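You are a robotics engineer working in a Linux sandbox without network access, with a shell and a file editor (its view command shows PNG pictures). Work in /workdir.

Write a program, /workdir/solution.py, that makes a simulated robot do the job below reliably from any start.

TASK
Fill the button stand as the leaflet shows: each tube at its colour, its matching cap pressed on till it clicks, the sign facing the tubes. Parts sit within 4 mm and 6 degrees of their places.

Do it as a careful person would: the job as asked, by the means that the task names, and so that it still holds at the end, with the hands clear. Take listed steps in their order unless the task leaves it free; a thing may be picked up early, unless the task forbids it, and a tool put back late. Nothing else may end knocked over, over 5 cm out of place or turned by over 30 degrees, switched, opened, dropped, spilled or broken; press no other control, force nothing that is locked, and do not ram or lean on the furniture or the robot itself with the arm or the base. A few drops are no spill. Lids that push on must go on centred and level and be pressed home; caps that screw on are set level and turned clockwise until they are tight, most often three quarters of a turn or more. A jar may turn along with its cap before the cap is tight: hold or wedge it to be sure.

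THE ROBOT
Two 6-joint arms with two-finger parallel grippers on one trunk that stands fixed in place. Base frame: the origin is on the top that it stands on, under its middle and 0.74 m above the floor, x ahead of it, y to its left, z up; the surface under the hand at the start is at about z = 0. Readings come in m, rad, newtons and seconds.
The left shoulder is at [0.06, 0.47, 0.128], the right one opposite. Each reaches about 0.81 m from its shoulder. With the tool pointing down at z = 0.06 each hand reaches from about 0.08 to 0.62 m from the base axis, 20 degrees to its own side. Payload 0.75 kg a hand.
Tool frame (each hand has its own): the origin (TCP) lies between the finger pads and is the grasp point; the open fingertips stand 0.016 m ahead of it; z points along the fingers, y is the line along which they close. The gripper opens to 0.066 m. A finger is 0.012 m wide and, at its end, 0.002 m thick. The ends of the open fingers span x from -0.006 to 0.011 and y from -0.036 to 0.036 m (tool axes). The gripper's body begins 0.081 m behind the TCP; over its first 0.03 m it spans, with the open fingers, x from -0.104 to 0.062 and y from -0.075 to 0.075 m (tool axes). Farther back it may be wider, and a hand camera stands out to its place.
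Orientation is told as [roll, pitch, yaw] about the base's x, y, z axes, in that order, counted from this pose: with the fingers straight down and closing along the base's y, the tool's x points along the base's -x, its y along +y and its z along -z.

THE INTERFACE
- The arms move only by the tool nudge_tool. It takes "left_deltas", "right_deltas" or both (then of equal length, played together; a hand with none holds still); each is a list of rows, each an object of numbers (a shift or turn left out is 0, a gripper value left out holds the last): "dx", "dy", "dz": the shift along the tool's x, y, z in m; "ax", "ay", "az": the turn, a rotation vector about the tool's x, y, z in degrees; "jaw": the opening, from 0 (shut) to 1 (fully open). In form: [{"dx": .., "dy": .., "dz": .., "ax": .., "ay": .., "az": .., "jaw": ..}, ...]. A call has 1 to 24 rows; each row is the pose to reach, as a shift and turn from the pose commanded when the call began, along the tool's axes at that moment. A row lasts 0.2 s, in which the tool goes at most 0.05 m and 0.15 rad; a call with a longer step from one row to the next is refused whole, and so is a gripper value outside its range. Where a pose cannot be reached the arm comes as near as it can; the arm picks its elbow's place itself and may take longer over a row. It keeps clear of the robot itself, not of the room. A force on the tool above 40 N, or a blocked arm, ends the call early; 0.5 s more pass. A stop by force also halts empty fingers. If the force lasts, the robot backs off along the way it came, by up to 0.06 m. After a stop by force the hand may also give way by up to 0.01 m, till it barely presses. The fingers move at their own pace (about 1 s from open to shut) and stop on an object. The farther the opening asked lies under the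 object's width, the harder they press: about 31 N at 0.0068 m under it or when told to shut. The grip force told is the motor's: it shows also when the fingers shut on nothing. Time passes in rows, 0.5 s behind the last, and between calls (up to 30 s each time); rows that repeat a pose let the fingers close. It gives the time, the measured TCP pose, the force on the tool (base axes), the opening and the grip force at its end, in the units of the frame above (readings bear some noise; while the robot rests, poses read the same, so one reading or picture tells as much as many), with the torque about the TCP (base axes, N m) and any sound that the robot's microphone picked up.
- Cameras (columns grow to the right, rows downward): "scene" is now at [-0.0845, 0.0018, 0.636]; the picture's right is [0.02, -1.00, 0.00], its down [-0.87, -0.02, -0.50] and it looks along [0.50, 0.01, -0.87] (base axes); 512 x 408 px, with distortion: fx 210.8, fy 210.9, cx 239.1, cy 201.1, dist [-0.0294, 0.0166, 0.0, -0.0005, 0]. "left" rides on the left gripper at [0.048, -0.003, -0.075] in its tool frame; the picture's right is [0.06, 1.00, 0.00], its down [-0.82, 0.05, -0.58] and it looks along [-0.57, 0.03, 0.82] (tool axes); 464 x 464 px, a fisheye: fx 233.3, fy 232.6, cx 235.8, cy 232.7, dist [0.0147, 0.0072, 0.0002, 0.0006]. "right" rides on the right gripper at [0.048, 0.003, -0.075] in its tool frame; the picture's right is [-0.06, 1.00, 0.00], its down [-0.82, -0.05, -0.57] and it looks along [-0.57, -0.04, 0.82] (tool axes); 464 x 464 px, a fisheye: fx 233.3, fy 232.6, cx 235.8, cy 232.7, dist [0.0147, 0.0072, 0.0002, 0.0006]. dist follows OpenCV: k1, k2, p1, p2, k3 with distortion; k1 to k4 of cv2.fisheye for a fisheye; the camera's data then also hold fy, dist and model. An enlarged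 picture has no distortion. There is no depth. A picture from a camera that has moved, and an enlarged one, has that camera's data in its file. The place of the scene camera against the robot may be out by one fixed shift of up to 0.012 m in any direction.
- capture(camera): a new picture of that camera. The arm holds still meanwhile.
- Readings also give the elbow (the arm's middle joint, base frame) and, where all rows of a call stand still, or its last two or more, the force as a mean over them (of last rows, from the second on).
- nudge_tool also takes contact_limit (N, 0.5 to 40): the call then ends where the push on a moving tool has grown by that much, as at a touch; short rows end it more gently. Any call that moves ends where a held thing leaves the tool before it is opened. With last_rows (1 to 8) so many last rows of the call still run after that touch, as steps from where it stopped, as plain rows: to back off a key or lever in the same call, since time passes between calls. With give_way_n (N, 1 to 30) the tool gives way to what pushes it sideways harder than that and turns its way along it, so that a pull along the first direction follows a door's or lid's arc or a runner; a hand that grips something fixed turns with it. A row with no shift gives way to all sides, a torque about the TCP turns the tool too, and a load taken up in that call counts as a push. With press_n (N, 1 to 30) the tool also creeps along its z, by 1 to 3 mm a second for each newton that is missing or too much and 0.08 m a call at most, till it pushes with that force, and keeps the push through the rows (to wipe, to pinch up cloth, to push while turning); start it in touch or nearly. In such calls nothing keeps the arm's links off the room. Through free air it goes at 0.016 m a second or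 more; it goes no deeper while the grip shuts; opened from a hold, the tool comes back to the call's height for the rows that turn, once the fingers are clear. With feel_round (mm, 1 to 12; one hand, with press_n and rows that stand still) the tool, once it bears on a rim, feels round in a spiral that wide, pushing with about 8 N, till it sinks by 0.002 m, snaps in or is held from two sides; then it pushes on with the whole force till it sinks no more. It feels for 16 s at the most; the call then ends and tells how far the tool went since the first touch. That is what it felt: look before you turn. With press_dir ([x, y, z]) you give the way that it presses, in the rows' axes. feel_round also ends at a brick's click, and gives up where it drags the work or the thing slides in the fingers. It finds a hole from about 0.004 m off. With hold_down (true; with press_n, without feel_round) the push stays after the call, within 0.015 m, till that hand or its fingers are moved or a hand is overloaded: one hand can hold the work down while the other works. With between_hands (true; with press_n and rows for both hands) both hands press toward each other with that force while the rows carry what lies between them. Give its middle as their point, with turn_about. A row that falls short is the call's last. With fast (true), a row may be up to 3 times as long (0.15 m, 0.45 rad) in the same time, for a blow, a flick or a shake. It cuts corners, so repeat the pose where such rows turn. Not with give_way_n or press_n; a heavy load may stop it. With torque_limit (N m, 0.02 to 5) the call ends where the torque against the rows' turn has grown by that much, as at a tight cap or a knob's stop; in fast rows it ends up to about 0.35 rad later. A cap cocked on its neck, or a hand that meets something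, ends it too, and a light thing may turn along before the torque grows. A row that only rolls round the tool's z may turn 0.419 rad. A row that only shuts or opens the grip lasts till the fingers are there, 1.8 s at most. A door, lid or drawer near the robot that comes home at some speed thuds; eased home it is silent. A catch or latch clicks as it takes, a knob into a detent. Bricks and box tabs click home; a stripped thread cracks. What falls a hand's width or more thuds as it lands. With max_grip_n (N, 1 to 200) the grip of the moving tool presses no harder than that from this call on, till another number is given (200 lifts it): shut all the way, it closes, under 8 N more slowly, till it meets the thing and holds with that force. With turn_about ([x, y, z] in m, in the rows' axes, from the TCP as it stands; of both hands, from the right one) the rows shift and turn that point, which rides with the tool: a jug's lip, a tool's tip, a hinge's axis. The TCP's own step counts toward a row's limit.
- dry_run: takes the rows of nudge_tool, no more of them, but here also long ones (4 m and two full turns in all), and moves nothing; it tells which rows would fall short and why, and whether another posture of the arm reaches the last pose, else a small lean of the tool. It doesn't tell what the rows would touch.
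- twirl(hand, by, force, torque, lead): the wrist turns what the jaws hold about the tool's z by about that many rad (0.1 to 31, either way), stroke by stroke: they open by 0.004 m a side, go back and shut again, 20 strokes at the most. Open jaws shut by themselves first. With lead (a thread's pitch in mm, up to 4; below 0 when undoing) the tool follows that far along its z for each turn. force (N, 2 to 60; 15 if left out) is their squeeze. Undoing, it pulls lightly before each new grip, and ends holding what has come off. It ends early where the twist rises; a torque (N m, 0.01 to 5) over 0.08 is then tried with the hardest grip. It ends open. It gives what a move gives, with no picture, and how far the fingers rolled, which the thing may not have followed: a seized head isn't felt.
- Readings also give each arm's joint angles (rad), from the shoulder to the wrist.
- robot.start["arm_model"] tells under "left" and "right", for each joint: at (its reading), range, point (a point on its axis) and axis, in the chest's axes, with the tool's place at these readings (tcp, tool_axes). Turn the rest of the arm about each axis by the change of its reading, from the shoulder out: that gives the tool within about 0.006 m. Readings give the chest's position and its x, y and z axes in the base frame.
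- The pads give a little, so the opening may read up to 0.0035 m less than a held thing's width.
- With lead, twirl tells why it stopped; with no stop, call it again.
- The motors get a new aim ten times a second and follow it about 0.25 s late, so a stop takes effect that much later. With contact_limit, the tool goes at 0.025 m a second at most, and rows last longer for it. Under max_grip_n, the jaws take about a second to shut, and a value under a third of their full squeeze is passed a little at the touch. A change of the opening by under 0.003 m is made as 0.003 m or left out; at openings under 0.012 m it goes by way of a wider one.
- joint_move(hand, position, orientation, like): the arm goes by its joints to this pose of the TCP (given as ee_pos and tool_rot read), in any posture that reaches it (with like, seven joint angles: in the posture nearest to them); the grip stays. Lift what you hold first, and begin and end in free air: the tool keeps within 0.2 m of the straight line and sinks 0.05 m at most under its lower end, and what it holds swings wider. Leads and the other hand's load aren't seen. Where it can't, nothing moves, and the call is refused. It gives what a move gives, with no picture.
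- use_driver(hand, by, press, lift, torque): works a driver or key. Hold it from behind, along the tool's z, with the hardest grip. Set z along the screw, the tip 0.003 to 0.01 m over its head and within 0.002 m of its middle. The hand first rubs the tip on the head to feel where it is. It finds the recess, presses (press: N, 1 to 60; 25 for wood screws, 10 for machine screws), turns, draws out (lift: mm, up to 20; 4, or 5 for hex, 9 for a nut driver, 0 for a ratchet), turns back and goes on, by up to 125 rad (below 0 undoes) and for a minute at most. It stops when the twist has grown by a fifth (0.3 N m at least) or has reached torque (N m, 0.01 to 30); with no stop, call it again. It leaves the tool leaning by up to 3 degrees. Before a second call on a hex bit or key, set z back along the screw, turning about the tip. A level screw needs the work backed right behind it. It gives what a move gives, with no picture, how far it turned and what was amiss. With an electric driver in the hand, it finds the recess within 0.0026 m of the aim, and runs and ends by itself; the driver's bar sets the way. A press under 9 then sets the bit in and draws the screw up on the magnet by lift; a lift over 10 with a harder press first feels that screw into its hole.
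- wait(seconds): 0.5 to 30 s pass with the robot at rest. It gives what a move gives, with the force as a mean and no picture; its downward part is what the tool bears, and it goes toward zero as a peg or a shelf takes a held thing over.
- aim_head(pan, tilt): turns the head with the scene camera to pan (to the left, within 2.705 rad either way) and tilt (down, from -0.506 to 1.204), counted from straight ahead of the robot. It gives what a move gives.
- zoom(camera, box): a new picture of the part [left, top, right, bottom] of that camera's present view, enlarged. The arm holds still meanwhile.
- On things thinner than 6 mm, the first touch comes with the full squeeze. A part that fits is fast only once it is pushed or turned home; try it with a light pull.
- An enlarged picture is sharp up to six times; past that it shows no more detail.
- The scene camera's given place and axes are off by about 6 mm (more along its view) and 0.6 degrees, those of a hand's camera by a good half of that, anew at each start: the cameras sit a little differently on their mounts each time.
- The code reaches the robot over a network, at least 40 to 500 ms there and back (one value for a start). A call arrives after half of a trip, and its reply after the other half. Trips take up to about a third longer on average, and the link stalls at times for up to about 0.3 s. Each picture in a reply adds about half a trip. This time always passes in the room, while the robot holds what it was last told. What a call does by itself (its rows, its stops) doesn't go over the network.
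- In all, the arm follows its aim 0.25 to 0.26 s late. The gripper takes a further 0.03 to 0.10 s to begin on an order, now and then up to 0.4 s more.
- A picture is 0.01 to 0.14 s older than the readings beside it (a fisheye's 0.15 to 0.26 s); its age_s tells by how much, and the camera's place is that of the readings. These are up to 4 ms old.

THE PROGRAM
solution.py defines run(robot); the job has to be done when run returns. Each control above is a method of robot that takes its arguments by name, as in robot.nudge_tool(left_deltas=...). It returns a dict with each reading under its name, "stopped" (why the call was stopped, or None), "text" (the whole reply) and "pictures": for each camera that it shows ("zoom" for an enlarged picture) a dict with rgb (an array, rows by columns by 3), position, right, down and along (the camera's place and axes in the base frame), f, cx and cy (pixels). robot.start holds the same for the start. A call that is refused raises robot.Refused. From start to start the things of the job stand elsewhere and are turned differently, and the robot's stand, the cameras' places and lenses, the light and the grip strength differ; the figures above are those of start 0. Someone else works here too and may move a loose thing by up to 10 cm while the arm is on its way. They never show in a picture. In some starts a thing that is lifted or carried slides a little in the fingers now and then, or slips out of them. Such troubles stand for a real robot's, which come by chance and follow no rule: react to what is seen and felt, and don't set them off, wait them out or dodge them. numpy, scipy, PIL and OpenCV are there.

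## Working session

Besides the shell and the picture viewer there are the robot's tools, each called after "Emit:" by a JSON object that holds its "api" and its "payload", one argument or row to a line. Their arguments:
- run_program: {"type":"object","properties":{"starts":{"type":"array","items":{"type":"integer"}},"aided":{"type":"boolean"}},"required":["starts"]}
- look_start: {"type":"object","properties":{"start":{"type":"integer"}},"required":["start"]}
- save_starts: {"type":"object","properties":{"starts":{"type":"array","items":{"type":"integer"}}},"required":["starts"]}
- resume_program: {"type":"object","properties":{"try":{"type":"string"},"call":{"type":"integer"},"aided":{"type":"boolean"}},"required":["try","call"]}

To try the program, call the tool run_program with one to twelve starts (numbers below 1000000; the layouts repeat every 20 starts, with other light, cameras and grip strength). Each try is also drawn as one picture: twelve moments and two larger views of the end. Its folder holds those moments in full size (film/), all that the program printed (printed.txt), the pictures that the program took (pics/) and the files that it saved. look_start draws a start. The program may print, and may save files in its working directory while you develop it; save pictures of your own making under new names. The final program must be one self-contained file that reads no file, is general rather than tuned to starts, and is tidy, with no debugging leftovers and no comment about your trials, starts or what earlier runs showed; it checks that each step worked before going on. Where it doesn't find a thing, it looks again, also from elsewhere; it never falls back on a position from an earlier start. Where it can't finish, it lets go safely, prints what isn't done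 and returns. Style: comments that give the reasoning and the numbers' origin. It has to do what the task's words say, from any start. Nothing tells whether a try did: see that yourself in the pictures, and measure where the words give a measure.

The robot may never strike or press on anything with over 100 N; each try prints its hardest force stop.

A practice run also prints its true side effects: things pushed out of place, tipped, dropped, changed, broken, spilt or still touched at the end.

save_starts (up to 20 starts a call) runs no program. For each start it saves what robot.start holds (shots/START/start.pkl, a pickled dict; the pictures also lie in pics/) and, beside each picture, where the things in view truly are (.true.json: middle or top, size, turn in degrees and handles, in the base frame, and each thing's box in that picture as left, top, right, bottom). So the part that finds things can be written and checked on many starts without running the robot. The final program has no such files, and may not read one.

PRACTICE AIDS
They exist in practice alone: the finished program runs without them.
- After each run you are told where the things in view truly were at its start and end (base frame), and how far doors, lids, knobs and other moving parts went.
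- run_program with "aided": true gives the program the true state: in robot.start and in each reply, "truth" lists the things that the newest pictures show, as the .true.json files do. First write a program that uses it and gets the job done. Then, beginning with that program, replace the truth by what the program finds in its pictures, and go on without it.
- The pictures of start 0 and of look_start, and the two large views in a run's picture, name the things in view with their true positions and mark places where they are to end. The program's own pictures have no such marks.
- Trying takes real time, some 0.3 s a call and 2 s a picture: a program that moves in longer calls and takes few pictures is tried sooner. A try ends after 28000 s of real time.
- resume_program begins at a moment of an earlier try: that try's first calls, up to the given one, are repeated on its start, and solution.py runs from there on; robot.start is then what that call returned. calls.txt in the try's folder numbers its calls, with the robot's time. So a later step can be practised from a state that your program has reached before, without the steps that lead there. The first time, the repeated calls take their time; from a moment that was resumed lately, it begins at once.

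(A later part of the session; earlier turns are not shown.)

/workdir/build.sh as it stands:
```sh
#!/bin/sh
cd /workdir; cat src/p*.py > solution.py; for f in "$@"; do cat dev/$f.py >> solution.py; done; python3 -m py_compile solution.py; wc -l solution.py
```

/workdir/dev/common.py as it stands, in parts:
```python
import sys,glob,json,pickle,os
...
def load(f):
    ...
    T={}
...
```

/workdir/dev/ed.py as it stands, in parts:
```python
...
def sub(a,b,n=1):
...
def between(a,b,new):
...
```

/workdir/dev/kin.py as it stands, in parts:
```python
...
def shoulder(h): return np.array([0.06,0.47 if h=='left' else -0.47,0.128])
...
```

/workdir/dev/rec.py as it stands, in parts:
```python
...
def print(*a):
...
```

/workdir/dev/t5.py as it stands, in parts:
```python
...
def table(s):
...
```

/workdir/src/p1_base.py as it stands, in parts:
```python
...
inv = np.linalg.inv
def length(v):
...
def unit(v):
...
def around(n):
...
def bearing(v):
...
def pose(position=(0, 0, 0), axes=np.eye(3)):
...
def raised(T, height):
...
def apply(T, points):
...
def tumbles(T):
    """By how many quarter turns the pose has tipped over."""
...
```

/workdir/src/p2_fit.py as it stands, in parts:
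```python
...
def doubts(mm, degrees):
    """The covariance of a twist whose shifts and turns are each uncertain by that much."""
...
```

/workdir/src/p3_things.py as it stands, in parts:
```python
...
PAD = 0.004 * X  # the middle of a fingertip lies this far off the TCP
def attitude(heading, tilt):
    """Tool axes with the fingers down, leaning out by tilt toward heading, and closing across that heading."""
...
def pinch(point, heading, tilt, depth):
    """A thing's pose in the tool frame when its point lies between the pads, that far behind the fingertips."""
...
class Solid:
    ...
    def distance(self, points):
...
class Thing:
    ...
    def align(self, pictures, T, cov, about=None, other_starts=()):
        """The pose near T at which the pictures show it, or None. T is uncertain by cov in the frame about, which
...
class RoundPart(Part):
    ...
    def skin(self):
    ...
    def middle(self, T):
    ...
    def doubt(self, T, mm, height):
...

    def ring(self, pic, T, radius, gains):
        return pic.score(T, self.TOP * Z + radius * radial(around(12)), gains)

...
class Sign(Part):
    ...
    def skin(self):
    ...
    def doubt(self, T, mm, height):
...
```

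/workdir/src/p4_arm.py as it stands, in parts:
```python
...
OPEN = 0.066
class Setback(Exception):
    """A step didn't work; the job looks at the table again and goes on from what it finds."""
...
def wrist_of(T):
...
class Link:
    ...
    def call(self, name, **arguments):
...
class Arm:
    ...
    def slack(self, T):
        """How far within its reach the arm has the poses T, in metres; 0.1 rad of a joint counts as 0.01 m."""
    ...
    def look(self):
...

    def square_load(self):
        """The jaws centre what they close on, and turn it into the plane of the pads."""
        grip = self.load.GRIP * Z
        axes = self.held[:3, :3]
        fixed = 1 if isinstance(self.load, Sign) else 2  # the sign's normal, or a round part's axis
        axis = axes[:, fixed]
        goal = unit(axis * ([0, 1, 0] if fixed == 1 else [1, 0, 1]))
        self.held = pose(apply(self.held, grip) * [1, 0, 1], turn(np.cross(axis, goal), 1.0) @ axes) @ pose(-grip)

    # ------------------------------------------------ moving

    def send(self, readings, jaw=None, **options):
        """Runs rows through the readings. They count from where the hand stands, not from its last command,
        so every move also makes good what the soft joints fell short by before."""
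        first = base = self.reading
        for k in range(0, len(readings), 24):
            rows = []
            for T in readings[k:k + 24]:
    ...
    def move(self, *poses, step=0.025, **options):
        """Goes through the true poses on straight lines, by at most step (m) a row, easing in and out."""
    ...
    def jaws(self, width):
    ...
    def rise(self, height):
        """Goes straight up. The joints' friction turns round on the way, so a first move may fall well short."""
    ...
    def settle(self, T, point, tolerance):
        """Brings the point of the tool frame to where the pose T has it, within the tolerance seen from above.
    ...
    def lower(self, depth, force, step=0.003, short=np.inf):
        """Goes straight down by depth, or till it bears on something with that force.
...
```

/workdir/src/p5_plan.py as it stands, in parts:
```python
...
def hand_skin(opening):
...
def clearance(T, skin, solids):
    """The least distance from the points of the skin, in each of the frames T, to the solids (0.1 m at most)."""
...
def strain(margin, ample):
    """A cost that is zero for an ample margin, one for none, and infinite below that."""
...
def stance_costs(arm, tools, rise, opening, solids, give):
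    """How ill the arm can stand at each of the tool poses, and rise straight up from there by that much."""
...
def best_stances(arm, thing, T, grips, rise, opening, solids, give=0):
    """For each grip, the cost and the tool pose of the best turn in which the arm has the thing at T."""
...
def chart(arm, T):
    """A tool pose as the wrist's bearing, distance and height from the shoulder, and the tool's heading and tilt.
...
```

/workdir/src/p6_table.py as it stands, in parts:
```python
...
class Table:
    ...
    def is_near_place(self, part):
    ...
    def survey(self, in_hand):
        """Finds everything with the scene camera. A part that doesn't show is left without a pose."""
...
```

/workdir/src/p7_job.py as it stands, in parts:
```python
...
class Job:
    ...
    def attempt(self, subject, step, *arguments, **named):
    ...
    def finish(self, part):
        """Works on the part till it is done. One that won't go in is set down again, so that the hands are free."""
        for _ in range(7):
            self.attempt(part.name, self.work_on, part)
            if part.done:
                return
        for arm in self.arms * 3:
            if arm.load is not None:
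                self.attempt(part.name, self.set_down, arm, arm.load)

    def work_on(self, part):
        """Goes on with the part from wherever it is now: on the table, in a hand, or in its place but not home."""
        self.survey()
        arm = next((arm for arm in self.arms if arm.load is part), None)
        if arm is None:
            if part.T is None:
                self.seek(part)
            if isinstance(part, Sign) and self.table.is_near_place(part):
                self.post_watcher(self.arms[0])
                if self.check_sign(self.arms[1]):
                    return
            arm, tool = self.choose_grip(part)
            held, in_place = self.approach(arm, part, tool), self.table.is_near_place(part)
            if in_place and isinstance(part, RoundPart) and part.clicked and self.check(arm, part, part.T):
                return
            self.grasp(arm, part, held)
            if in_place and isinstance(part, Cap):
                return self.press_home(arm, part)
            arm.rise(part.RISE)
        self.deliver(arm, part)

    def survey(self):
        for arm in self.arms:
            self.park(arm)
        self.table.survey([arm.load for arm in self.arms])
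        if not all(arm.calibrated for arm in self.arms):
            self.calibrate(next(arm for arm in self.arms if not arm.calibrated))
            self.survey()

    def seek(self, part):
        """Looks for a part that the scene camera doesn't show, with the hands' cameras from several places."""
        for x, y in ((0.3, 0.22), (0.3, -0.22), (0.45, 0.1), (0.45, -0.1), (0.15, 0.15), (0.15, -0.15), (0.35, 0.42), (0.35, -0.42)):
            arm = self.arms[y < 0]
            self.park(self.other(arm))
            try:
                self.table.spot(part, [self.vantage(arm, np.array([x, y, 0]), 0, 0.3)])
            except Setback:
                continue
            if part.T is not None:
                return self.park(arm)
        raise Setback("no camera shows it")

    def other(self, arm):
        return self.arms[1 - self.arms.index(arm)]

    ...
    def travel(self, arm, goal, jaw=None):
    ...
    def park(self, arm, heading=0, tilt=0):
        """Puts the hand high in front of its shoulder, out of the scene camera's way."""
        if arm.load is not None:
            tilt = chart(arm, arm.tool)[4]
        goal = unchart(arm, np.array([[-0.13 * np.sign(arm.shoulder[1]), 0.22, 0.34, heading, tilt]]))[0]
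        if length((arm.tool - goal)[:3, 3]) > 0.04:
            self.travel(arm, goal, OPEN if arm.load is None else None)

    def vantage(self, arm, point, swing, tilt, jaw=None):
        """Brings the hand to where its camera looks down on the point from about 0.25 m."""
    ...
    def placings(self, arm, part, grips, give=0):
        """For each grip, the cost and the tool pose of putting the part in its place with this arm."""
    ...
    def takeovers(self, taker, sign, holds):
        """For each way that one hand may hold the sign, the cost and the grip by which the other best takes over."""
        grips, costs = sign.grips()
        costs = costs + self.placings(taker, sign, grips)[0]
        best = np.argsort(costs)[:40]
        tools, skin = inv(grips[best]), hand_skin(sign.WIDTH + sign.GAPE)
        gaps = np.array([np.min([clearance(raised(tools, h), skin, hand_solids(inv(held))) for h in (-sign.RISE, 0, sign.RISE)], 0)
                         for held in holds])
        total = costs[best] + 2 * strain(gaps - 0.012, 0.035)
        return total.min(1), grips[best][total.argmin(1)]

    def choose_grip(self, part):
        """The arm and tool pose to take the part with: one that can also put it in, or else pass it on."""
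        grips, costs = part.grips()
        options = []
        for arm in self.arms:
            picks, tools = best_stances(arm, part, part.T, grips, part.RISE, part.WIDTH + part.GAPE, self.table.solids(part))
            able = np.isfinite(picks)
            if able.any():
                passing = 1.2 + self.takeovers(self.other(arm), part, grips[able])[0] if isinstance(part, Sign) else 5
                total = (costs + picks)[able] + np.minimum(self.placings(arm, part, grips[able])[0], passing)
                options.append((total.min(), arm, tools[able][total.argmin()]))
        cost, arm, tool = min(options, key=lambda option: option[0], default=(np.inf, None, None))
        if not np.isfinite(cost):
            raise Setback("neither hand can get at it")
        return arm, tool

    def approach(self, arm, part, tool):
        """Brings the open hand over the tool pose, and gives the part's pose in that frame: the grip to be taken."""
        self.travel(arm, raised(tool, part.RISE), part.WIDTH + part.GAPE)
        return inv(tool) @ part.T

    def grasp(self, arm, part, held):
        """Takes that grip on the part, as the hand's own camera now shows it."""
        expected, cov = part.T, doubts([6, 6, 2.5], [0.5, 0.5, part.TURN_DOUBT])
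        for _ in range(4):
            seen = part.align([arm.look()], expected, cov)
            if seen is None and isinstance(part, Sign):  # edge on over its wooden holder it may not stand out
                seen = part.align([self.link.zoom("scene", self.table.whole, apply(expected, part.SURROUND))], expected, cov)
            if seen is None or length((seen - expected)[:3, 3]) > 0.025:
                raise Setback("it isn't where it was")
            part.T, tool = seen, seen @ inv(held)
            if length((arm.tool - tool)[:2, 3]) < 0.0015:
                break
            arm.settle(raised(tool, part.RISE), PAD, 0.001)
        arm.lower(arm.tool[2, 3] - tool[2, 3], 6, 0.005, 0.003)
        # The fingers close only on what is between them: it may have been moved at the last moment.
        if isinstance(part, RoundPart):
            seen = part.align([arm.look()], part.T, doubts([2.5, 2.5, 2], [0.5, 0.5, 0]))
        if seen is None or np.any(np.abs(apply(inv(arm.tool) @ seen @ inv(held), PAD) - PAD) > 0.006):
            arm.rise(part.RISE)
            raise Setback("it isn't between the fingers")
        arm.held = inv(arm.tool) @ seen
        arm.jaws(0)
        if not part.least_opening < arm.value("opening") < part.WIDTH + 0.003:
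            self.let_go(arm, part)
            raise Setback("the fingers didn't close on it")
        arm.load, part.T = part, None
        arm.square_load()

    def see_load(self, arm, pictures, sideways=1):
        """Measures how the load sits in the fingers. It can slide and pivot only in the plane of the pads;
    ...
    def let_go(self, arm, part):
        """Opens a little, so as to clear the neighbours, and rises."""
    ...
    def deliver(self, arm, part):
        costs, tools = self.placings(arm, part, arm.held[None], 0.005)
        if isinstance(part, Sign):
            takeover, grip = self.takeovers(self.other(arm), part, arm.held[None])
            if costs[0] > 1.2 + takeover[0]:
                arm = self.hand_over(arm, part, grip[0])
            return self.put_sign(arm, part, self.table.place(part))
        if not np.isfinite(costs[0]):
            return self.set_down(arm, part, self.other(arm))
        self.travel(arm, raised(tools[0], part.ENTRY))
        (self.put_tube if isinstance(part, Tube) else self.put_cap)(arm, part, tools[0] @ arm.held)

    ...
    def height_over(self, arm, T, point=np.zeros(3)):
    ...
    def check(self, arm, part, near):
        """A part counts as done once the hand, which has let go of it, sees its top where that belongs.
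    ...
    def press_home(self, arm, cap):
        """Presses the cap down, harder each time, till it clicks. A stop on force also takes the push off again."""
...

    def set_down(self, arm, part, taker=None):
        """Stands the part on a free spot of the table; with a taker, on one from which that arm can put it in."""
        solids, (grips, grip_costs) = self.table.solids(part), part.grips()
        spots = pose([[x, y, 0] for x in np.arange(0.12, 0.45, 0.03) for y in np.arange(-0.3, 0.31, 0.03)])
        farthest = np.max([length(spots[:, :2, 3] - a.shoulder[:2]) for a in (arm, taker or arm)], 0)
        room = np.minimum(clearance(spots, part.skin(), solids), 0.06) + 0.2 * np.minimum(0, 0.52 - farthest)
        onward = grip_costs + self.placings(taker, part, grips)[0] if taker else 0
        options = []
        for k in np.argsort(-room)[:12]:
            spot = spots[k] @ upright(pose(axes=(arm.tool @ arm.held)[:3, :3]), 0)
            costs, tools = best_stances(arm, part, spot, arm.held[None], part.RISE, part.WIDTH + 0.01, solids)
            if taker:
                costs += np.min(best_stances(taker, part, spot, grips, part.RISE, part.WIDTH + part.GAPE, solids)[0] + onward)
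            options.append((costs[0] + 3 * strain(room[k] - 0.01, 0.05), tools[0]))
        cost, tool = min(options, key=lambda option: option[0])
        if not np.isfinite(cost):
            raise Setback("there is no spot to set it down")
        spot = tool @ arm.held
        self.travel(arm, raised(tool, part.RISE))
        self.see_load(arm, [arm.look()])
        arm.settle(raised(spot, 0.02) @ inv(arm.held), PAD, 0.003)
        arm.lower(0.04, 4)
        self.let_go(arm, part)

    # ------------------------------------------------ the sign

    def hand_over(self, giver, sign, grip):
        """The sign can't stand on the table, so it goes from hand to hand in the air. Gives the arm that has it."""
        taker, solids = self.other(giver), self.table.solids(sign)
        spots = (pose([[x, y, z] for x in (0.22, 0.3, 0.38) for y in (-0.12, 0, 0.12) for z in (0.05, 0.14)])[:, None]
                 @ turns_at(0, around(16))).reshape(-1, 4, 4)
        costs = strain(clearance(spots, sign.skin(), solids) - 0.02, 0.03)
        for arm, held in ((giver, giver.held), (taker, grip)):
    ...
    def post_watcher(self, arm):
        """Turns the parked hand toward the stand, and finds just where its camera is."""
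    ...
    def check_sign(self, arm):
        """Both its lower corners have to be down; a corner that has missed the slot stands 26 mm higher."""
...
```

```bash
cd /workdir/dev; cat ed.py; python3 - <<'E'
from ed import *
import inspect,ed
print(inspect.signature(sub), inspect.signature(between))
E
cat rec.py signonly.py sm.py lg.py
```

```text
import glob
def sub(a,b,n=1):
    fs=[f for f in sorted(glob.glob('/workdir/src/p*.py')) if a in open(f).read()]
    assert fs,('missing',a)
    tot=sum(open(f).read().count(a) for f in fs)
    assert n==0 or tot==n,(tot,a)
    for f in fs:
        s=open(f).read(); open(f,'w').write(s.replace(a,b))
def between(a,b,new):
    fs=[f for f in sorted(glob.glob('/workdir/src/p*.py')) if a in open(f).read()]
    assert len(fs)==1,(fs,a)
    s=open(fs[0]).read(); assert s.count(a)==1,a
    i=s.index(a); j=s.index(b,i+len(a)) if b else len(s)
    open(fs[0],'w').write(s[:i]+new+s[j:])
(a, b, n=1) (a, b, new)


# ======== development recorder (not part of the final program)
import pickle as _pk, traceback as _tb, sys as _sys
_LOG=[]; _NOTES=[]
def _where():
    return '>'.join(f.name for f in _tb.extract_stack() if f.name in vars(Job) and f.name not in('run','work_on') and f.name not in('attempt','finish') or f.name in('settle','lower','jaws'))
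_call0=Link.call
def _call(self,name,**kw):
    r=_call0(self,name,**kw)
    e=dict(n=len(_LOG)+1,name=name,where=_where(),kw={k:(v if 'deltas' not in k else (len(v),v[-1])) for k,v in kw.items()},stopped=r['stopped'],text=r['text'],truth=r.get('truth'),
           state={k:v for k,v in self.state.items() if k.startswith(('left_','right_','clock'))},notes=[])
    j=_JOB[0]
    if hasattr(j,'table'):
        e['arms']={a.name:dict(tool=a.tool,mount=a.mount.copy(),held=a.held,load=a.load and a.load.name) for a in j.arms}; e['stand']=j.table.stand.T
    _LOG.append(e)
    return r
Link.call=_call
def note(*a):
    if _LOG: _LOG[-1]['notes'].append(a)
_fit0=Fit.__init__
def _fit(self,views,cov,start,*a):
    _fit0(self,views,cov,start,*a)
    for pic,ed,place in views:
        _LOG[pic.n-1]['notes'].append(('fit',dict(thing=getattr(getattr(ed,'__self__',None),'name','fingers'),x=self.x,start=start,hits=self.hits,share=self.share,C=place(self.x),C0=place(0*self.x),T=pic.T@place(self.x),white=pic.white,cov=cov,cam=pic.T)))
_pic0=Picture.__init__
def _pic(self,*a):
    _pic0(self,*a); self.n=len(_LOG)
Picture.__init__=_pic
Fit.__init__=_fit
_print=print
def print(*a):
    note('print',' '.join(map(str,a)))
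    if str(a[0]).startswith(('Not done','All tubes')): _print(*a)
_JOB=[None]
_init0=Job.__init__
def _init(self,robot):
    _JOB[0]=self; _init0(self,robot)
Job.__init__=_init
_run0=run
def run(robot):
    try: _run0(robot)
    finally: _pk.dump(_LOG,open('log.pkl','wb'))
_run1=Job.run
def _only(self):
    self.table.parts=self.table.parts
    for p in self.table.parts[:8]: p.skip=True
    w=Job.work_on
    def work(self,part):
        if getattr(part,'skip',0): raise StopIteration
        w(self,part)
    self.link.call("aim_head", pan=0, tilt=1.0)
    part=self.table.sign
    for _ in range(2):
        try: self.work_on(part)
        except Setback as why: print(f"{part.name}: {why}")
        if part.done: break
    for arm in self.arms: self.park(arm)
Job.run=_only
# summary of runs: sm.py 012 [v]
import sys; args=sys.argv[1:]; sys.argv=['x']
from lg import *
import re
verbose='v' in args
for d in sorted((d for a in args if a!='v' for d in glob.glob(f'/workdir/runs/{a}*')),key=lambda d:(d.split('_start')[0],int(d.split('start')[-1]))):
    try: log=pickle.load(open(d+'/log.pkl','rb'))
    except Exception as e: print(d,'no log'); continue
    tr={}; o=[]
    for l in log:
        tr.update({t['name']:t for t in l['truth'] or []})
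        for x in l['text'].split('\n'):
            if x.startswith('heard') and x!='heard: snap': o.append(f"{l['n']}!{x[7:]}@{l['where'][-22:]}")
        for n in l['notes']:
            if n[0]=='print' and (verbose or not re.match(r'corners|down|end|.* is off by|All tubes',n[1])): o.append(f"{l['n']}:{n[1]}")
    e=''
    if tr:
        S=pose(tr['button stand']['centre'][:2]+[.04],turn(Z,np.radians(tr['button stand']['yaw'])))
        for k in ('tube','cap'):
            E=[];Tl=[]
            for c in COLOURS:
                t=tr[f'{c} button {k}']; p=apply(inv(S),t['centre'])-[0,0,.019 if k=='tube' else .0597]
                E.append(length(p-Stand.HOLES).min()*1e3); Tl.append(t['tilt'])
            e+=f' {k}{f(E)} t{max(Tl)}'
        t=tr['buttons sign']; e+=f" sign{f(apply(inv(S),t['centre'])-[0,.0382,.054],1e3)} t{t['tilt']}"
    print(d.split('/')[-1],len(log),'snaps',sum('snap' in l['text'] for l in log),e,''.join('\n     '+x for x in o))
from common import *
exec(source('1','2','3','4','5','6'))
def rundir(a): return sorted(glob.glob(f'/workdir/runs/{a}*'))[-1] if '_' in a else sorted(glob.glob(f'/workdir/runs/*_start{a}'))[-1]
def getlog(d):
    log=pickle.load(open(d+'/log.pkl','rb')); fs=iter(picfiles(d))
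    for l in log:
        if l['name'] in('capture','zoom'): l['file']=next(fs,None)
    return log
def tname(n): return 'buttons sign' if n=='sign' else 'button stand' if n=='stand' else n.replace(' ',' button ')
def f(v,k=1,p=1): return '['+' '.join(f'%.{p}f'%(x*k) for x in np.ravel(v))+']'
def line(l,track=None):
    kw=l['kw']; h=next((k[:-7] for k in kw if k.endswith('_deltas')),kw.get('camera'))
    o=f"{l['n']} {l['where'][-30:]} {l['name'][:4]} {str(h)[0]}"
    if l['name']=='nudge_tool':
        a=l['arms'][h]; s=l['state']
        o+=f" n{kw[h+'_deltas'][0]} p{f(a['tool'][:3,3],1e3)} F{f(s[h+'_contact_force'])} o{s[h+'_opening']*1e3:.1f}"+''.join(f' {k[:7]}={v}' for k,v in kw.items() if 'deltas' not in k and k!='press_dir')
        if l['stopped']: o+=' STOP '+l['stopped'][:18]+'..'+l['stopped'].split(':',1)[-1][:25]
        o+=''.join(' '+x for x in l['text'].split('\n') if x.startswith('heard'))
    for n in l['notes']:
        if n[0]=='fit': d=n[1]; o+=f" | {d['thing']} {f(d['x'][:3],1e3)}{f(d['x'][3:],57.3)} {d['hits']}/{d['share']:.2f}"
        else: o+=' || '+str(n[1])
    for t in l['truth'] or []:
        if track and t['name'] in map(tname,track): o+=f" <{t['name'][:3]+t['name'][-3:]} {f(t['centre'],1e3,0)} t{t['tilt']}>"
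    return o
if __name__=='__main__':
    log=getlog(rundir(sys.argv[1]))
    for r in sys.argv[2].split(','):
        a,b=map(int,r.split('-'))
        for l in log[a-1:b]: print(line(l,sys.argv[3:]))
```

```bash
cd /workdir; cp -r src old/src_e; cd dev; python3 - <<'E'
from ed import *
sub("for _ in range(7):\n            self.attempt(part.name, self.work_on, part)","for _ in range(10):\n            self.attempt(part.name, self.work_on, part)")
between("    def work_on(self, part):","    def survey(self):",'''    def work_on(self, part):
        """Goes on with the part from wherever it is now: on the table, in a hand, or in its place but not home."""
        self.survey()
        for arm in self.arms:
            if arm.load is part:  # after a setback a new grip may do better, but the sign can't stand on the table
                return (self.deliver if isinstance(part, Sign) else self.set_down)(arm, part)
        self.locate(part)
        in_place = self.table.is_near_place(part)
        if in_place and isinstance(part, Sign):
            self.post_watcher(self.arms[0])
            if self.check_sign(self.arms[1]):
                return
        cost, arm, tool = self.best_grip(part, part.T)
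        if not np.isfinite(cost):
            raise Setback("neither hand can get at it")
        self.park(self.other(arm))
        held = self.approach(arm, part, tool)
        if in_place and isinstance(part, RoundPart) and part.clicked and self.check(arm, part, part.T):
            return
        self.grasp(arm, part, held)
        if in_place and isinstance(part, Cap):
            return self.press_home(arm, part)
        arm.rise(part.RISE)
        self.deliver(arm, part)

''')
between("    def seek(self, part):","    def other(self, arm):",'''    def locate(self, part):
        if part.T is not None and tumbles(part.T):
            self.inspect(part)
        if part.T is None:
            self.seek(part)

    def seek(self, part):
        """Looks for a part that the scene camera doesn't show, with the hands' cameras from several places."""
        for x, y in ((0.3, 0.22), (0.3, -0.22), (0.45, 0.1), (0.45, -0.1), (0.15, 0.15), (0.15, -0.15), (0.35, 0.42), (0.35, -0.42)):
            arm = self.arms[y < 0]
            try:
                self.park(self.other(arm))
                self.table.spot(part, [self.vantage(arm, np.array([x, y, 0]), 0, 0.3)])
                if part.T is not None and tumbles(part.T):
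                    self.inspect(part)
            except Setback:
                continue
            if part.T is not None:
                return
        raise Setback("no camera shows it")

    def inspect(self, part):
        """Takes a close, slanting look along a fallen part: from afar its two ends look alike."""
        headings = bearing(part.T[:3, 2]) + (around(2)[:, None] + [-0.6, 0, 0.6]).ravel()
        tools = np.array([pose(part.middle(part.T), attitude(heading, tilt)) @ pose(-back * Z)
                          for heading in headings for tilt in (0.35, 0.6) for back in (0.1, 0.14, 0.18)])
        costs = np.array([stance_costs(arm, tools, 0, OPEN, self.table.solids(), -0.01) for arm in self.arms])
        costs += 3 * length(tools[:, :3, 3] - part.middle(part.T)) - np.abs(tools[:, :3, 2] @ part.T[:3, 2])
        if np.isfinite(costs.min()):
            k, n = np.unravel_index(costs.argmin(), costs.shape)
            self.park(self.other(self.arms[k]))
            self.travel(self.arms[k], tools[n], OPEN)
            self.table.spot(part, [self.arms[k].look()])

''')
sub("            tilt = chart(arm, arm.tool)[4]\n","            tilt = max(0, chart(arm, arm.tool)[4])\n")
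sub("grips, costs = sign.grips()","grips, costs = sign.grips(pose())")
between("    def choose_grip(self, part):","    def approach(self",'''    def best_grip(self, part, T):
        """The cost, arm and tool pose of taking the part at T, best so that this arm can also put it in."""
        grips, costs = part.grips(T)
        options = [(np.inf, None, None)]
        for arm in self.arms:
            picks, tools = best_stances(arm, part, T, grips, part.RISE, part.WIDTH + part.GAPE, self.table.solids(part))
            able = np.isfinite(picks)
            if able.any():
                total = (costs + picks)[able]
                if not tumbles(T):
                    passing = 1.2 + self.takeovers(self.other(arm), part, grips[able])[0] if isinstance(part, Sign) else 5
                    total += np.minimum(self.placings(arm, part, grips[able])[0], passing)
                options.append((total.min(), arm, tools[able][total.argmin()]))
        return min(options, key=lambda option: option[0])

''')
sub("expected, cov = part.T, doubts([6, 6, 2.5], [0.5, 0.5, part.TURN_DOUBT])","expected, cov = part.T, part.doubt(part.T, 6, 2.5)")
sub('''        if isinstance(part, RoundPart):
            seen = part.align([arm.look()], part.T, doubts([2.5, 2.5, 2], [0.5, 0.5, 0]))''','''        if isinstance(part, RoundPart) and not tumbles(part.T):
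            seen = part.align([arm.look()], part.T, part.doubt(part.T, 2.5, 2))''')
sub('''        if not np.isfinite(costs[0]):
            return self.set_down(arm, part, self.other(arm))
''','''        if not (np.isfinite(costs[0]) and part.is_handy(arm.held)):
            return self.set_down(arm, part)
''')
between("    def set_down(self, arm, part, taker=None):","    # ------------------------------------------------ the sign",'''    def free_spot(self, arm, part):
        """A pose on the table in which the hand can leave its load, as upright as the grip allows and easy to take
        up again; best within reach of the arm that is to put it in."""
        solids, grips = self.table.solids(part), part.grips(pose())[0]
        taker = min(self.arms, key=lambda taker: self.placings(taker, part, grips)[0].min() + (taker is not arm))
        spots = pose([[x, y, 0] for x in np.arange(0.12, 0.5, 0.035) for y in np.arange(-0.35, 0.36, 0.035)])
        farthest = np.max([length(spots[:, :2, 3] - a.shoulder[:2]) for a in (arm, taker)], 0)
        crowding = 3 * strain(clearance(spots, part.skin(), solids) - 0.01, 0.06) + 10 * np.maximum(0, farthest - 0.5)
        for rest in part.rests:
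            options = []
            for k in np.argsort(crowding)[:40]:
                tools = (spots[k] @ rest[:, None] @ part.turns @ inv(arm.held)).reshape(-1, 4, 4)
                costs = crowding[k] + stance_costs(arm, tools, part.RISE, part.WIDTH + 0.01, solids, 0)
                options.append((costs.min(), tools[costs.argmin()] @ arm.held))
            options = sorted((option for option in options if np.isfinite(option[0])), key=lambda option: option[0])
            for batch in (options[:8], options[8:20]):
                totals = [cost + self.best_grip(part, T)[0] for cost, T in batch]
                if np.isfinite(totals).any():
                    return batch[np.argmin(totals)][1]
        raise Setback("there is no spot to set it down")

    def set_down(self, arm, part):
        spot = self.free_spot(arm, part)
        self.travel(arm, raised(spot, part.RISE) @ inv(arm.held))
        self.see_load(arm, [arm.look()])
        arm.square_load()
        arm.settle(raised(spot, 0.015) @ inv(arm.held), PAD, 0.003)
        arm.lower(self.height_over(arm, spot) + 0.01, 4)
        self.let_go(arm, part)

''')
between("    def square_load(self):","    # ------------------------------------------------ moving",'''    def square_load(self):
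        """The jaws centre what they close on, and turn it into the plane of the pads."""
        grip, up = self.load.GRIP * Z, unit(self.held[:3, 2] * [1, 0, 1])
        across = Y * (np.sign(self.held[1, 1]) if isinstance(self.load, Sign) else 1)
        self.held = pose(apply(self.held, grip) * [1, 0, 1], np.array([np.cross(across, up), across, up]).T) @ pose(-grip)

''')
sub('''    def ring(self, pic, T, radius, gains):''','''    def is_handy(self, held):
        """Whether the hand's camera sees the top and the way down, as it does with the grips for an upright one."""
        return -0.1 < np.arctan2(-held[0, 2], -held[2, 2]) < 0.65

    def ring(self, pic, T, radius, gains):''')
E
cat > topple.py <<'E'


# ======== development fixture: lays parts down / turns them over, then does the job for those
def _tip(self,part,grip_tilt,end_tilt,rng,height):
    arm=self.arms[isinstance(part,Cap)]
    c,tools=best_stances(arm,part,part.T,np.array([pinch(part.GRIP*Z,0,np.radians(grip_tilt),part.DEPTH)]),part.RISE,part.WIDTH+part.GAPE,self.table.solids(part))
    if not np.isfinite(c[0]): raise Setback('no stance')
    held=self.approach(arm,part,tools[0]); self.grasp(arm,part,held); arm.rise(0.08)
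    solids=self.table.solids(part)
    P=np.array([[x,y*(1 if arm.name=='left' else -1),0] for x in np.arange(.2,.46,.02) for y in np.arange(-.05,.36,.02)])
    room=np.min([s.distance(P+.015*Z) for s in solids],0)
    for k in np.argsort(-np.minimum(room,.07)+rng.random(len(P))*.02):
        w=bearing(P[k]-arm.shoulder)+rng.uniform(-1,1)*(end_tilt<60)
        A=pose(P[k]+.17*Z,attitude(w,.2)); B=pose(P[k]+height*Z,attitude(w,np.radians(end_tilt)))
        if arm.slack(A)>.01 and length(wrist_of(B)-arm.shoulder)>.22 and clearance(B[None],hand_skin(.04),solids)[0]>.012: break
    self.travel(arm,A); arm.move(raised(B,.17-height),B); arm.load=None; arm.jaws(OPEN); arm.move(raised(B,.17-height),A)
    self.park(arm)
_job=Job.run
def _topple(self):
    rng=np.random.default_rng(int(abs(self.link.state['left_ee_pos'][0])*1e5))
    self.link.call("aim_head",pan=0,tilt=1.0); self.survey(); T=self.table
    cs=rng.permutation(4)[:2]
    for part,a,b,h in [(T.tubes[c],5,50,.075) for c in cs]+[(T.caps[c],*x) for c,x in zip(cs,((-35,92,.075),(-35,52,.04)))]:
        try:
            self.survey(); _tip(self,part,a,b,rng,h)
        except Setback as why: print(part.name,why)
    print('TOPPLED')
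    for part in [T.tubes[c] for c in cs]+[T.caps[c] for c in cs]:
        if not isinstance(part,Cap) or T.tubes[part.colour].done: self.finish(part)
        print(part.name,'DONE' if part.done else 'FAILED')
Job.run=_topple
E
cd ..; ./build.sh topple rec
```

```text
1844 solution.py
```

Emit:
{"api": "run_program", "payload": {
  "starts": [4,8],
  "aided": true
}}

```text
start 4: the program ran to its end; ended at 677 s after 375 calls; force stops 0; side effects: none; picture: runs/016_start4/film.png
truly, at the start (base frame, m): button stand middle [0.4, -0.065, 0.02], turned 15.0 degrees; red button tube middle [0.286, 0.284, 0.045], turned 56.0 degrees; yellow button tube middle [0.358, 0.252, 0.045], turned -144.0 degrees; green button tube middle [0.173, 0.13, 0.045], turned -43.0 degrees; blue button tube middle [0.306, 0.17, 0.045], turned 95.0 degrees; buttons sign middle [0.452, -0.361, 0.085], turned -65.0 degrees; red button cap middle [0.349, -0.214, 0.01], turned 104.0 degrees; yellow button cap middle [0.143, -0.113, 0.01], turned 96.0 degrees; green button cap middle [0.317, -0.287, 0.01], turned 28.0 degrees; blue button cap middle [0.25, -0.279, 0.01], turned 119.0 degrees; sign holder middle [0.452, -0.361, 0.015], turned -65.0 degrees; leaflet middle [0.658, 0.043, 0.133], turned -91.0 degrees; purple sieve middle [0.385, 0.458, 0.012], turned 35.0 degrees; orange sieve middle [0.26, 0.458, 0.012], turned -65.0 degrees
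truly, at the end (base frame, m): button stand middle [0.4, -0.065, 0.02], turned 15.0 degrees; red button tube middle [0.319, -0.099, 0.059], turned 133.0 degrees; yellow button tube middle [0.375, -0.084, 0.059], turned -121.0 degrees; green button tube middle [0.173, 0.13, 0.045], turned -43.0 degrees; blue button tube middle [0.306, 0.17, 0.045], turned 95.0 degrees; buttons sign middle [0.452, -0.361, 0.085], turned -65.0 degrees; red button cap middle [0.43, -0.07, 0.049], turned 15.0 degrees; yellow button cap middle [0.375, -0.084, 0.1], turned 81.0 degrees; green button cap middle [0.317, -0.287, 0.01], turned 28.0 degrees; blue button cap middle [0.25, -0.279, 0.01], turned 119.0 degrees; orange sieve middle [0.26, 0.458, 0.012], turned -65.0 degrees; purple sieve middle [0.385, 0.458, 0.012], turned 35.0 degrees; catch pan middle [0.26, 0.588, 0.012], turned -90.0 degrees; leaflet middle [0.658, 0.043, 0.133], turned -91.0 degrees; green sieve middle [0.385, 0.588, 0.012], turned -15.0 degrees; sign holder middle [0.452, -0.361, 0.015], turned -65.0 degrees

start 8: the program ran to its end; ended at 883 s after 438 calls; force stops 0; side effects: none; picture: runs/016_start8/film.png
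truly, at the start (base frame, m): button stand middle [0.274, -0.001, 0.02], turned -15.0 degrees; red button tube middle [0.331, 0.146, 0.045], turned 171.0 degrees; yellow button tube middle [0.368, 0.301, 0.045], turned 10.0 degrees; green button tube middle [0.234, 0.181, 0.045], turned -18.0 degrees; blue button tube middle [0.379, 0.211, 0.045], turned -37.0 degrees; buttons sign middle [0.516, -0.256, 0.085], turned -60.0 degrees; red button cap middle [0.316, -0.172, 0.01], turned -39.0 degrees; yellow button cap middle [0.168, -0.162, 0.01], turned 120.0 degrees; green button cap middle [0.355, -0.284, 0.01], turned 38.0 degrees; blue button cap middle [0.196, -0.336, 0.01], turned 12.0 degrees; leaflet middle [0.563, 0.15, 0.133], turned -88.0 degrees; sign holder middle [0.516, -0.256, 0.015], turned -60.0 degrees
truly, at the end (base frame, m): button stand middle [0.274, -0.001, 0.02], turned -15.0 degrees; red button tube middle [0.331, 0.146, 0.045], turned 171.0 degrees; yellow button tube middle [0.243, -0.006, 0.059], turned 94.0 degrees; green button tube middle [0.299, -0.019, 0.059], turned 34.0 degrees; blue button tube middle [0.379, 0.211, 0.045], turned -37.0 degrees; buttons sign middle [0.516, -0.256, 0.085], turned -60.0 degrees; red button cap middle [0.316, -0.172, 0.01], turned -39.0 degrees; yellow button cap middle [0.243, -0.006, 0.1], turned 1.0 degrees; green button cap middle [0.299, -0.019, 0.1], turned -93.0 degrees; blue button cap middle [0.196, -0.336, 0.01], turned 12.0 degrees; orange sieve middle [0.26, 0.558, 0.012], turned -65.0 degrees; purple sieve middle [0.385, 0.558, 0.012], turned 35.0 degrees; leaflet middle [0.563, 0.15, 0.133], turned -88.0 degrees; sign holder middle [0.516, -0.256, 0.015], turned -60.0 degrees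; catch pan middle [0.26, 0.688, 0.012], turned -90.0 degrees; green sieve middle [0.385, 0.688, 0.012], turned -15.0 degrees
```

```bash
cd /workdir/dev; python3 sm.py 016 v
```

```text
016_start4 375 snaps 1  tube[0.1 0.1 272.1 263.7] t0 cap[50.7 0.3 208.2 212.6] t106 sign[-26.4 -337.6 -9.0] t0 
     92!thud@jaws
     102:yellow cap it isn't where it was
     102:TOPPLED
     122:red tube: not seen in the fingers
     156:red tube is off by [ 0.3 -1.3 -1.4]
     156:red tube DONE
     183:yellow tube: not seen in the fingers
     223:yellow tube is off by [ 0.9  1.4 -1.6]
     223:yellow tube DONE
     236:red cap: it isn't where it was
     245:red cap: neither hand can get at it
     253:red cap: neither hand can get at it
     263:red cap: it isn't where it was
     274:red cap: it isn't where it was
     291:red cap: it isn't where it was
     304:red cap: it isn't where it was
     315:red cap: it isn't where it was
     328:red cap: it isn't where it was
     342:red cap: it isn't where it was
     342:red cap FAILED
     375:yellow cap is off by [ 0.4  1.1 -0.8]
     375:yellow cap DONE
016_start8 438 snaps 2  tube[169.7 0.9 1.1 245.0] t0 cap[168.2 1.0 1.1 344.1] t0 sign[299.8 -221.9 -9.0] t0 
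     93!thud@jaws
     115:TOPPLED
     139:yellow tube: not seen in the fingers
     174:yellow tube is off by [ 0.6 -1.6 -2.1]
     174:yellow tube DONE
     195:green tube: not seen in the fingers
     215:green tube: the green tube left the fingers
     253:green tube is off by [ 0.6 -1.2 -0.9]
     253:green tube DONE
     261:yellow cap: neither hand can get at it
     282:yellow cap: not seen in the fingers
     306:yellow cap: the yellow cap left the fingers
     338:yellow cap is off by [ 0.3  0.4 -0.7]
     338:yellow cap DONE
     354:green cap: it isn't where it was
     375:green cap: not seen in the fingers
     438:green cap is off by [ 0.9  1.3 -0.9]
     438:green cap DONE
```

```bash
cd /workdir/dev; python3 lg.py 016_start8 116-145 'yellow tube' | cut -c1-260; python3 lg.py 016_start8 254-308 'yellow cap' | cut -c1-260
```

```text
116 survey>survey capt s <yelube [366 321 16] t90>
117 survey>survey zoom s | stand [-0.0 0.0 0.1][0.0 0.0 -0.0] 396/0.95 <yelube [366 321 16] t90>
118 survey>survey zoom s <yelube [366 321 16] t90>
119 survey>survey zoom s <yelube [366 321 16] t90>
120 survey>survey zoom s | sign [-3.5 -1.3 -1.4][0.2 -0.1 -1.8] 188/0.71 <yelube [366 321 16] t90>
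121 locate>inspect>travel nudg l n12 p[328.1 378.1 102.9] F[0.2 -1.0 1.3] o65.3 <yelube [366 321 16] t90>
122 locate>inspect capt l <yelube [366 321 16] t90>
123 approach>travel nudg l n24 p[243.7 397.9 71.9] F[1.7 0.3 -0.4] o53.5 <yelube [366 321 16] t90>
124 approach>travel nudg l n8 p[328.3 357.2 69.7] F[-2.1 -0.5 1.1] o53.5 <yelube [366 321 16] t90>
125 grasp capt l | yellow tube [1.6 -3.0 3.6][0.0 0.2 -4.8] 53/0.50 | yellow tube [0.3 -1.0 1.4][0.0 0.1 -1.8] 48/0.46 <yelube [366 321 16] t90>
126 grasp>settle nudg l n11 p[342.0 357.7 81.5] F[0.5 -0.2 1.7] o53.5 <yelube [366 321 16] t90>
127 grasp>settle nudg l n8 p[335.1 357.2 78.7] F[0.7 0.8 0.9] o53.5 <yelube [366 321 16] t90>
128 grasp capt l | yellow tube [-2.9 -4.2 0.8][0.0 0.0 -5.5] 52/0.50 | yellow tube [0.6 -3.0 1.9][0.0 0.0 -3.0] 49/0.47 <yelube [366 321 16] t90>
129 grasp>settle nudg l n8 p[338.4 353.1 75.2] F[0.4 0.2 0.5] o53.5 <yelube [366 321 16] t90>
130 grasp capt l | yellow tube [-0.2 -4.7 1.3][0.0 0.1 -6.1] 54/0.52 | yellow tube [-0.1 -4.0 1.2][0.0 0.0 -4.7] 54/0.52 <yelube [366 321 16] t90>
131 grasp>settle nudg l n9 p[337.5 357.1 75.0] F[1.6 0.6 1.1] o53.5 <yelube [366 321 16] t90>
132 grasp capt l | yellow tube [-0.4 -3.9 3.0][0.0 0.1 -5.5] 60/0.58 <yelube [366 321 16] t90>
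133 grasp>lower nudg l n13 p[338.6 356.3 25.3] F[-0.3 0.1 -0.1] o53.5 contact=6 <yelube [366 321 16] t90>
134 grasp>jaws nudg l n1 p[338.3 355.9 24.7] F[0.5 0.8 1.0] o30.4 <yelube [368 321 16] t90>
135  nudg l n9 p[331.5 356.1 68.6] F[0.5 0.5 -2.5] o30.4 <yelube [360 321 60] t89>
136  nudg l n2 p[337.1 355.4 75.8] F[0.2 -0.9 -2.8] o30.4 <yelube [366 321 67] t90>
137 deliver>set_down>travel nudg l n24 p[424.2 447.0 114.6] F[-2.0 0.4 -0.9] o30.4 <yelube [432 452 81] t34>
138 deliver>set_down>travel nudg l n16 p[371.2 322.4 140.2] F[0.3 0.5 -0.1] o30.4 <yelube [388 312 106] t4>
139 deliver>set_down capt l | yellow tube [0.6 0.4 2.8][0.1 -0.8 -0.2] 58/0.56 | yellow tube [0.6 0.4 2.8][0.1 -0.8 -0.2] 58/0.56 || yellow tube: not seen in the fingers <yelube [388 312 106] t4>
140 deliver>set_down>settle nudg l n13 p[368.3 323.0 93.8] F[1.2 -0.8 0.7] o30.4 <yelube [385 312 60] t2>
141 deliver>set_down>lower nudg l n11 p[369.5 322.6 79.5] F[0.3 -0.3 2.4] o30.4 contact=4 STOP stopped in row 9 (.. the force on the tool ch <yelube [386 311 46] t2>
142 deliver>set_down>lower nudg l n6 p[369.6 322.5 79.5] F[-0.2 0.0 2.6] o30.4 contact=4 STOP stopped in row 5 (.. the force on the tool ch <yelube [386 311 46] t2>
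143 deliver>set_down>let_go>jaws nudg l n1 p[369.3 322.9 79.2] F[0.4 0.7 -0.6] o43.6 <yelube [388 310 45] t0>
144 deliver>set_down>let_go nudg l n9 p[366.8 323.4 125.4] F[-1.4 -0.4 -2.4] o43.6 <yelube [388 310 45] t0>
145 deliver>set_down>let_go nudg l n1 p[368.2 323.3 129.8] F[-0.3 -0.1 -0.8] o43.6 <yelube [388 310 45] t0>
254 survey>park>travel nudg l n23 p[279.6 442.2 269.4] F[2.5 0.4 0.7] o66.0 <yelcap [229 -87 10] t180>
255 survey>survey capt s <yelcap [229 -87 10] t180>
256 survey>survey zoom s | stand [-0.0 -0.0 0.1][0.0 0.0 -0.0] 329/0.97 <yelcap [229 -87 10] t180>
257 survey>survey zoom s <yelcap [229 -87 10] t180>
258 survey>survey zoom s <yelcap [229 -87 10] t180>
259 survey>survey zoom s | sign [1.9 3.3 -1.3][0.3 -0.1 -0.4] 188/0.71 <yelcap [229 -87 10] t180>
260 locate>inspect>travel nudg r n19 p[224.6 -122.8 99.4] F[-0.6 -1.9 0.7] o65.7 <yelcap [229 -87 10] t180>
261 locate>inspect capt r || yellow cap: neither hand can get at it <yelcap [229 -87 10] t180>
262 survey>park>travel nudg r n19 p[280.1 -436.3 260.0] F[-0.8 0.5 -1.2] o65.7 <yelcap [229 -87 10] t180>
263 survey>survey capt s <yelcap [229 -87 10] t180>
264 survey>survey zoom s | stand [0.0 -0.0 0.1][0.0 0.0 0.0] 327/0.96 <yelcap [229 -87 10] t180>
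265 survey>survey zoom s <yelcap [229 -87 10] t180>
266 survey>survey zoom s <yelcap [229 -87 10] t180>
267 survey>survey zoom s | sign [2.9 3.5 -1.7][0.3 -0.2 -0.5] 188/0.71 <yelcap [229 -87 10] t180>
268 locate>inspect>travel nudg r n19 p[198.5 -111.0 105.2] F[0.4 -1.4 1.4] o65.7 <yelcap [229 -87 10] t180>
269 locate>inspect capt r <yelcap [229 -87 10] t180>
270 approach>travel nudg r n22 p[211.9 -94.1 54.8] F[-1.8 -1.5 1.4] o59.7 <yelcap [229 -87 10] t180>
271 grasp capt r | yellow cap [1.9 2.0 2.9][0.0 0.0 -0.0] 61/0.64 <yelcap [229 -87 10] t180>
272 grasp>settle nudg r n9 p[220.9 -90.9 62.9] F[-0.2 -0.2 1.1] o59.7 <yelcap [229 -87 10] t180>
273 grasp>settle nudg r n8 p[220.2 -92.5 60.1] F[0.2 0.8 1.0] o59.7 <yelcap [229 -87 10] t180>
274 grasp>settle nudg r n9 p[219.7 -94.4 59.7] F[-0.2 1.4 0.9] o59.7 <yelcap [229 -87 10] t180>
275 grasp capt r | yellow cap [1.6 2.1 3.3][0.0 0.0 -0.0] 77/0.80 <yelcap [229 -87 10] t180>
276 grasp>lower nudg r n10 p[220.9 -94.1 19.0] F[0.1 0.1 1.4] o59.7 contact=6 <yelcap [229 -87 10] t180>
277 grasp>jaws nudg r n1 p[220.5 -94.2 18.8] F[-1.1 0.3 2.0] o36.6 <yelcap [229 -87 10] t180>
278  nudg r n7 p[216.5 -98.5 47.1] F[0.6 1.5 -1.9] o36.6 <yelcap [225 -91 38] t179>
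279  nudg r n2 p[222.2 -94.6 59.6] F[0.0 0.1 -2.0] o36.6 <yelcap [231 -88 50] t180>
280 deliver>set_down>travel nudg r n24 p[342.9 -288.3 95.6] F[3.0 1.7 0.3] o36.6 <yelcap [351 -294 80] t129>
281 deliver>set_down>travel nudg r n21 p[400.9 -351.5 72.4] F[-2.4 0.3 0.1] o36.6 <yelcap [401 -351 59] t89>
282 deliver>set_down capt r | yellow cap [-0.7 -0.0 0.4][-0.0 -0.0 -0.0] 92/0.96 | yellow cap [3.4 -1.5 -10.3][0.0 -0.0 -0.0] 37/0.39 | yellow cap [-0.7 -0.0 0.4][-0.0 -0.1 -0.0] 92/0.96 || yellow cap: not seen in the fingers <yelcap [402 -351 59] t89>
283 deliver>set_down>settle nudg r n9 p[403.5 -354.2 45.7] F[-2.8 0.7 1.6] o36.6 <yelcap [404 -354 32] t90>
284 deliver>set_down>lower nudg r n11 p[405.7 -354.7 32.8] F[-0.5 0.8 1.8] o36.6 contact=4 STOP stopped in row 8 (.. the force on the tool ch <yelcap [406 -354 19] t90>
285 deliver>set_down>lower nudg r n7 p[405.7 -354.7 32.8] F[-0.7 -0.2 1.5] o36.6 contact=4 STOP stopped in row 5 (.. the force on the tool ch <yelcap [406 -354 19] t90>
286 deliver>set_down>let_go>jaws nudg r n1 p[405.3 -355.0 32.7] F[-0.1 -0.3 -0.7] o48.8 <yelcap [407 -354 19] t90>
287 deliver>set_down>let_go nudg r n7 p[402.8 -355.1 66.4] F[-0.1 0.6 -2.9] o48.8 <yelcap [407 -354 19] t90>
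288 deliver>set_down>let_go nudg r n1 p[404.7 -355.3 74.0] F[1.2 0.7 -1.7] o48.8 <yelcap [407 -354 19] t90>
289 survey>park>travel nudg r n21 p[275.4 -442.7 268.2] F[0.0 -0.6 -1.2] o65.7 <yelcap [407 -354 19] t90>
290 survey>survey capt s <yelcap [407 -354 19] t90>
291 survey>survey zoom s | stand [-0.0 -0.0 0.1][0.0 0.0 0.0] 327/0.96 <yelcap [407 -354 19] t90>
292 survey>survey zoom s <yelcap [407 -354 19] t90>
293 survey>survey zoom s <yelcap [407 -354 19] t90>
294 survey>survey zoom s | sign [-1.2 0.5 -1.9][0.3 -0.2 -3.1] 190/0.72 <yelcap [407 -354 19] t90>
295 locate>inspect>travel nudg r n14 p[368.9 -302.1 106.9] F[-2.1 -2.2 0.6] o65.7 <yelcap [407 -354 19] t90>
296 locate>inspect capt r <yelcap [407 -354 19] t90>
297 approach>travel nudg r n5 p[397.1 -338.1 70.8] F[-0.8 0.1 0.6] o59.7 <yelcap [407 -354 19] t90>
298 grasp capt r | yellow cap [1.3 -0.8 1.1][-0.0 0.1 1.4] 83/0.78 <yelcap [407 -354 19] t90>
299 grasp>settle nudg r n9 p[394.6 -339.4 69.3] F[0.7 0.1 1.4] o59.7 <yelcap [407 -354 19] t90>
300 grasp>settle nudg r n9 p[396.5 -340.8 70.9] F[1.1 1.2 1.4] o59.7 <yelcap [407 -354 19] t90>
301 grasp capt r | yellow cap [1.3 -0.8 1.2][-0.0 0.1 1.8] 82/0.77 <yelcap [407 -354 19] t90>
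302 grasp>lower nudg r n11 p[396.8 -341.3 30.1] F[0.0 0.1 0.7] o59.7 contact=6 <yelcap [407 -354 19] t90>
303 grasp>jaws nudg r n1 p[396.9 -341.5 30.0] F[-0.2 0.6 1.1] o37.0 <yelcap [408 -353 19] t90>
304  nudg r n8 p[393.8 -345.4 60.8] F[-0.7 0.1 -2.7] o37.0 <yelcap [405 -358 50] t91>
305  nudg r n2 p[397.0 -341.1 70.1] F[0.4 0.1 -1.3] o37.0 <yelcap [408 -354 59] t90>
306 deliver>set_down>travel nudg r n24 p[407.8 -351.4 61.2] F[0.2 0.1 -0.4] o0.0 STOP stopped in row 24 .. the held thing left the  || yellow cap: the yellow cap left the fingers <yelcap [402 -353 10] t0>
307 survey>park>travel nudg r n13 p[275.5 -440.7 264.7] F[-0.3 -0.3 -1.4] o66.0 <yelcap [402 -353 10] t0>
308 survey>survey capt s <yelcap [402 -353 10] t0>
```

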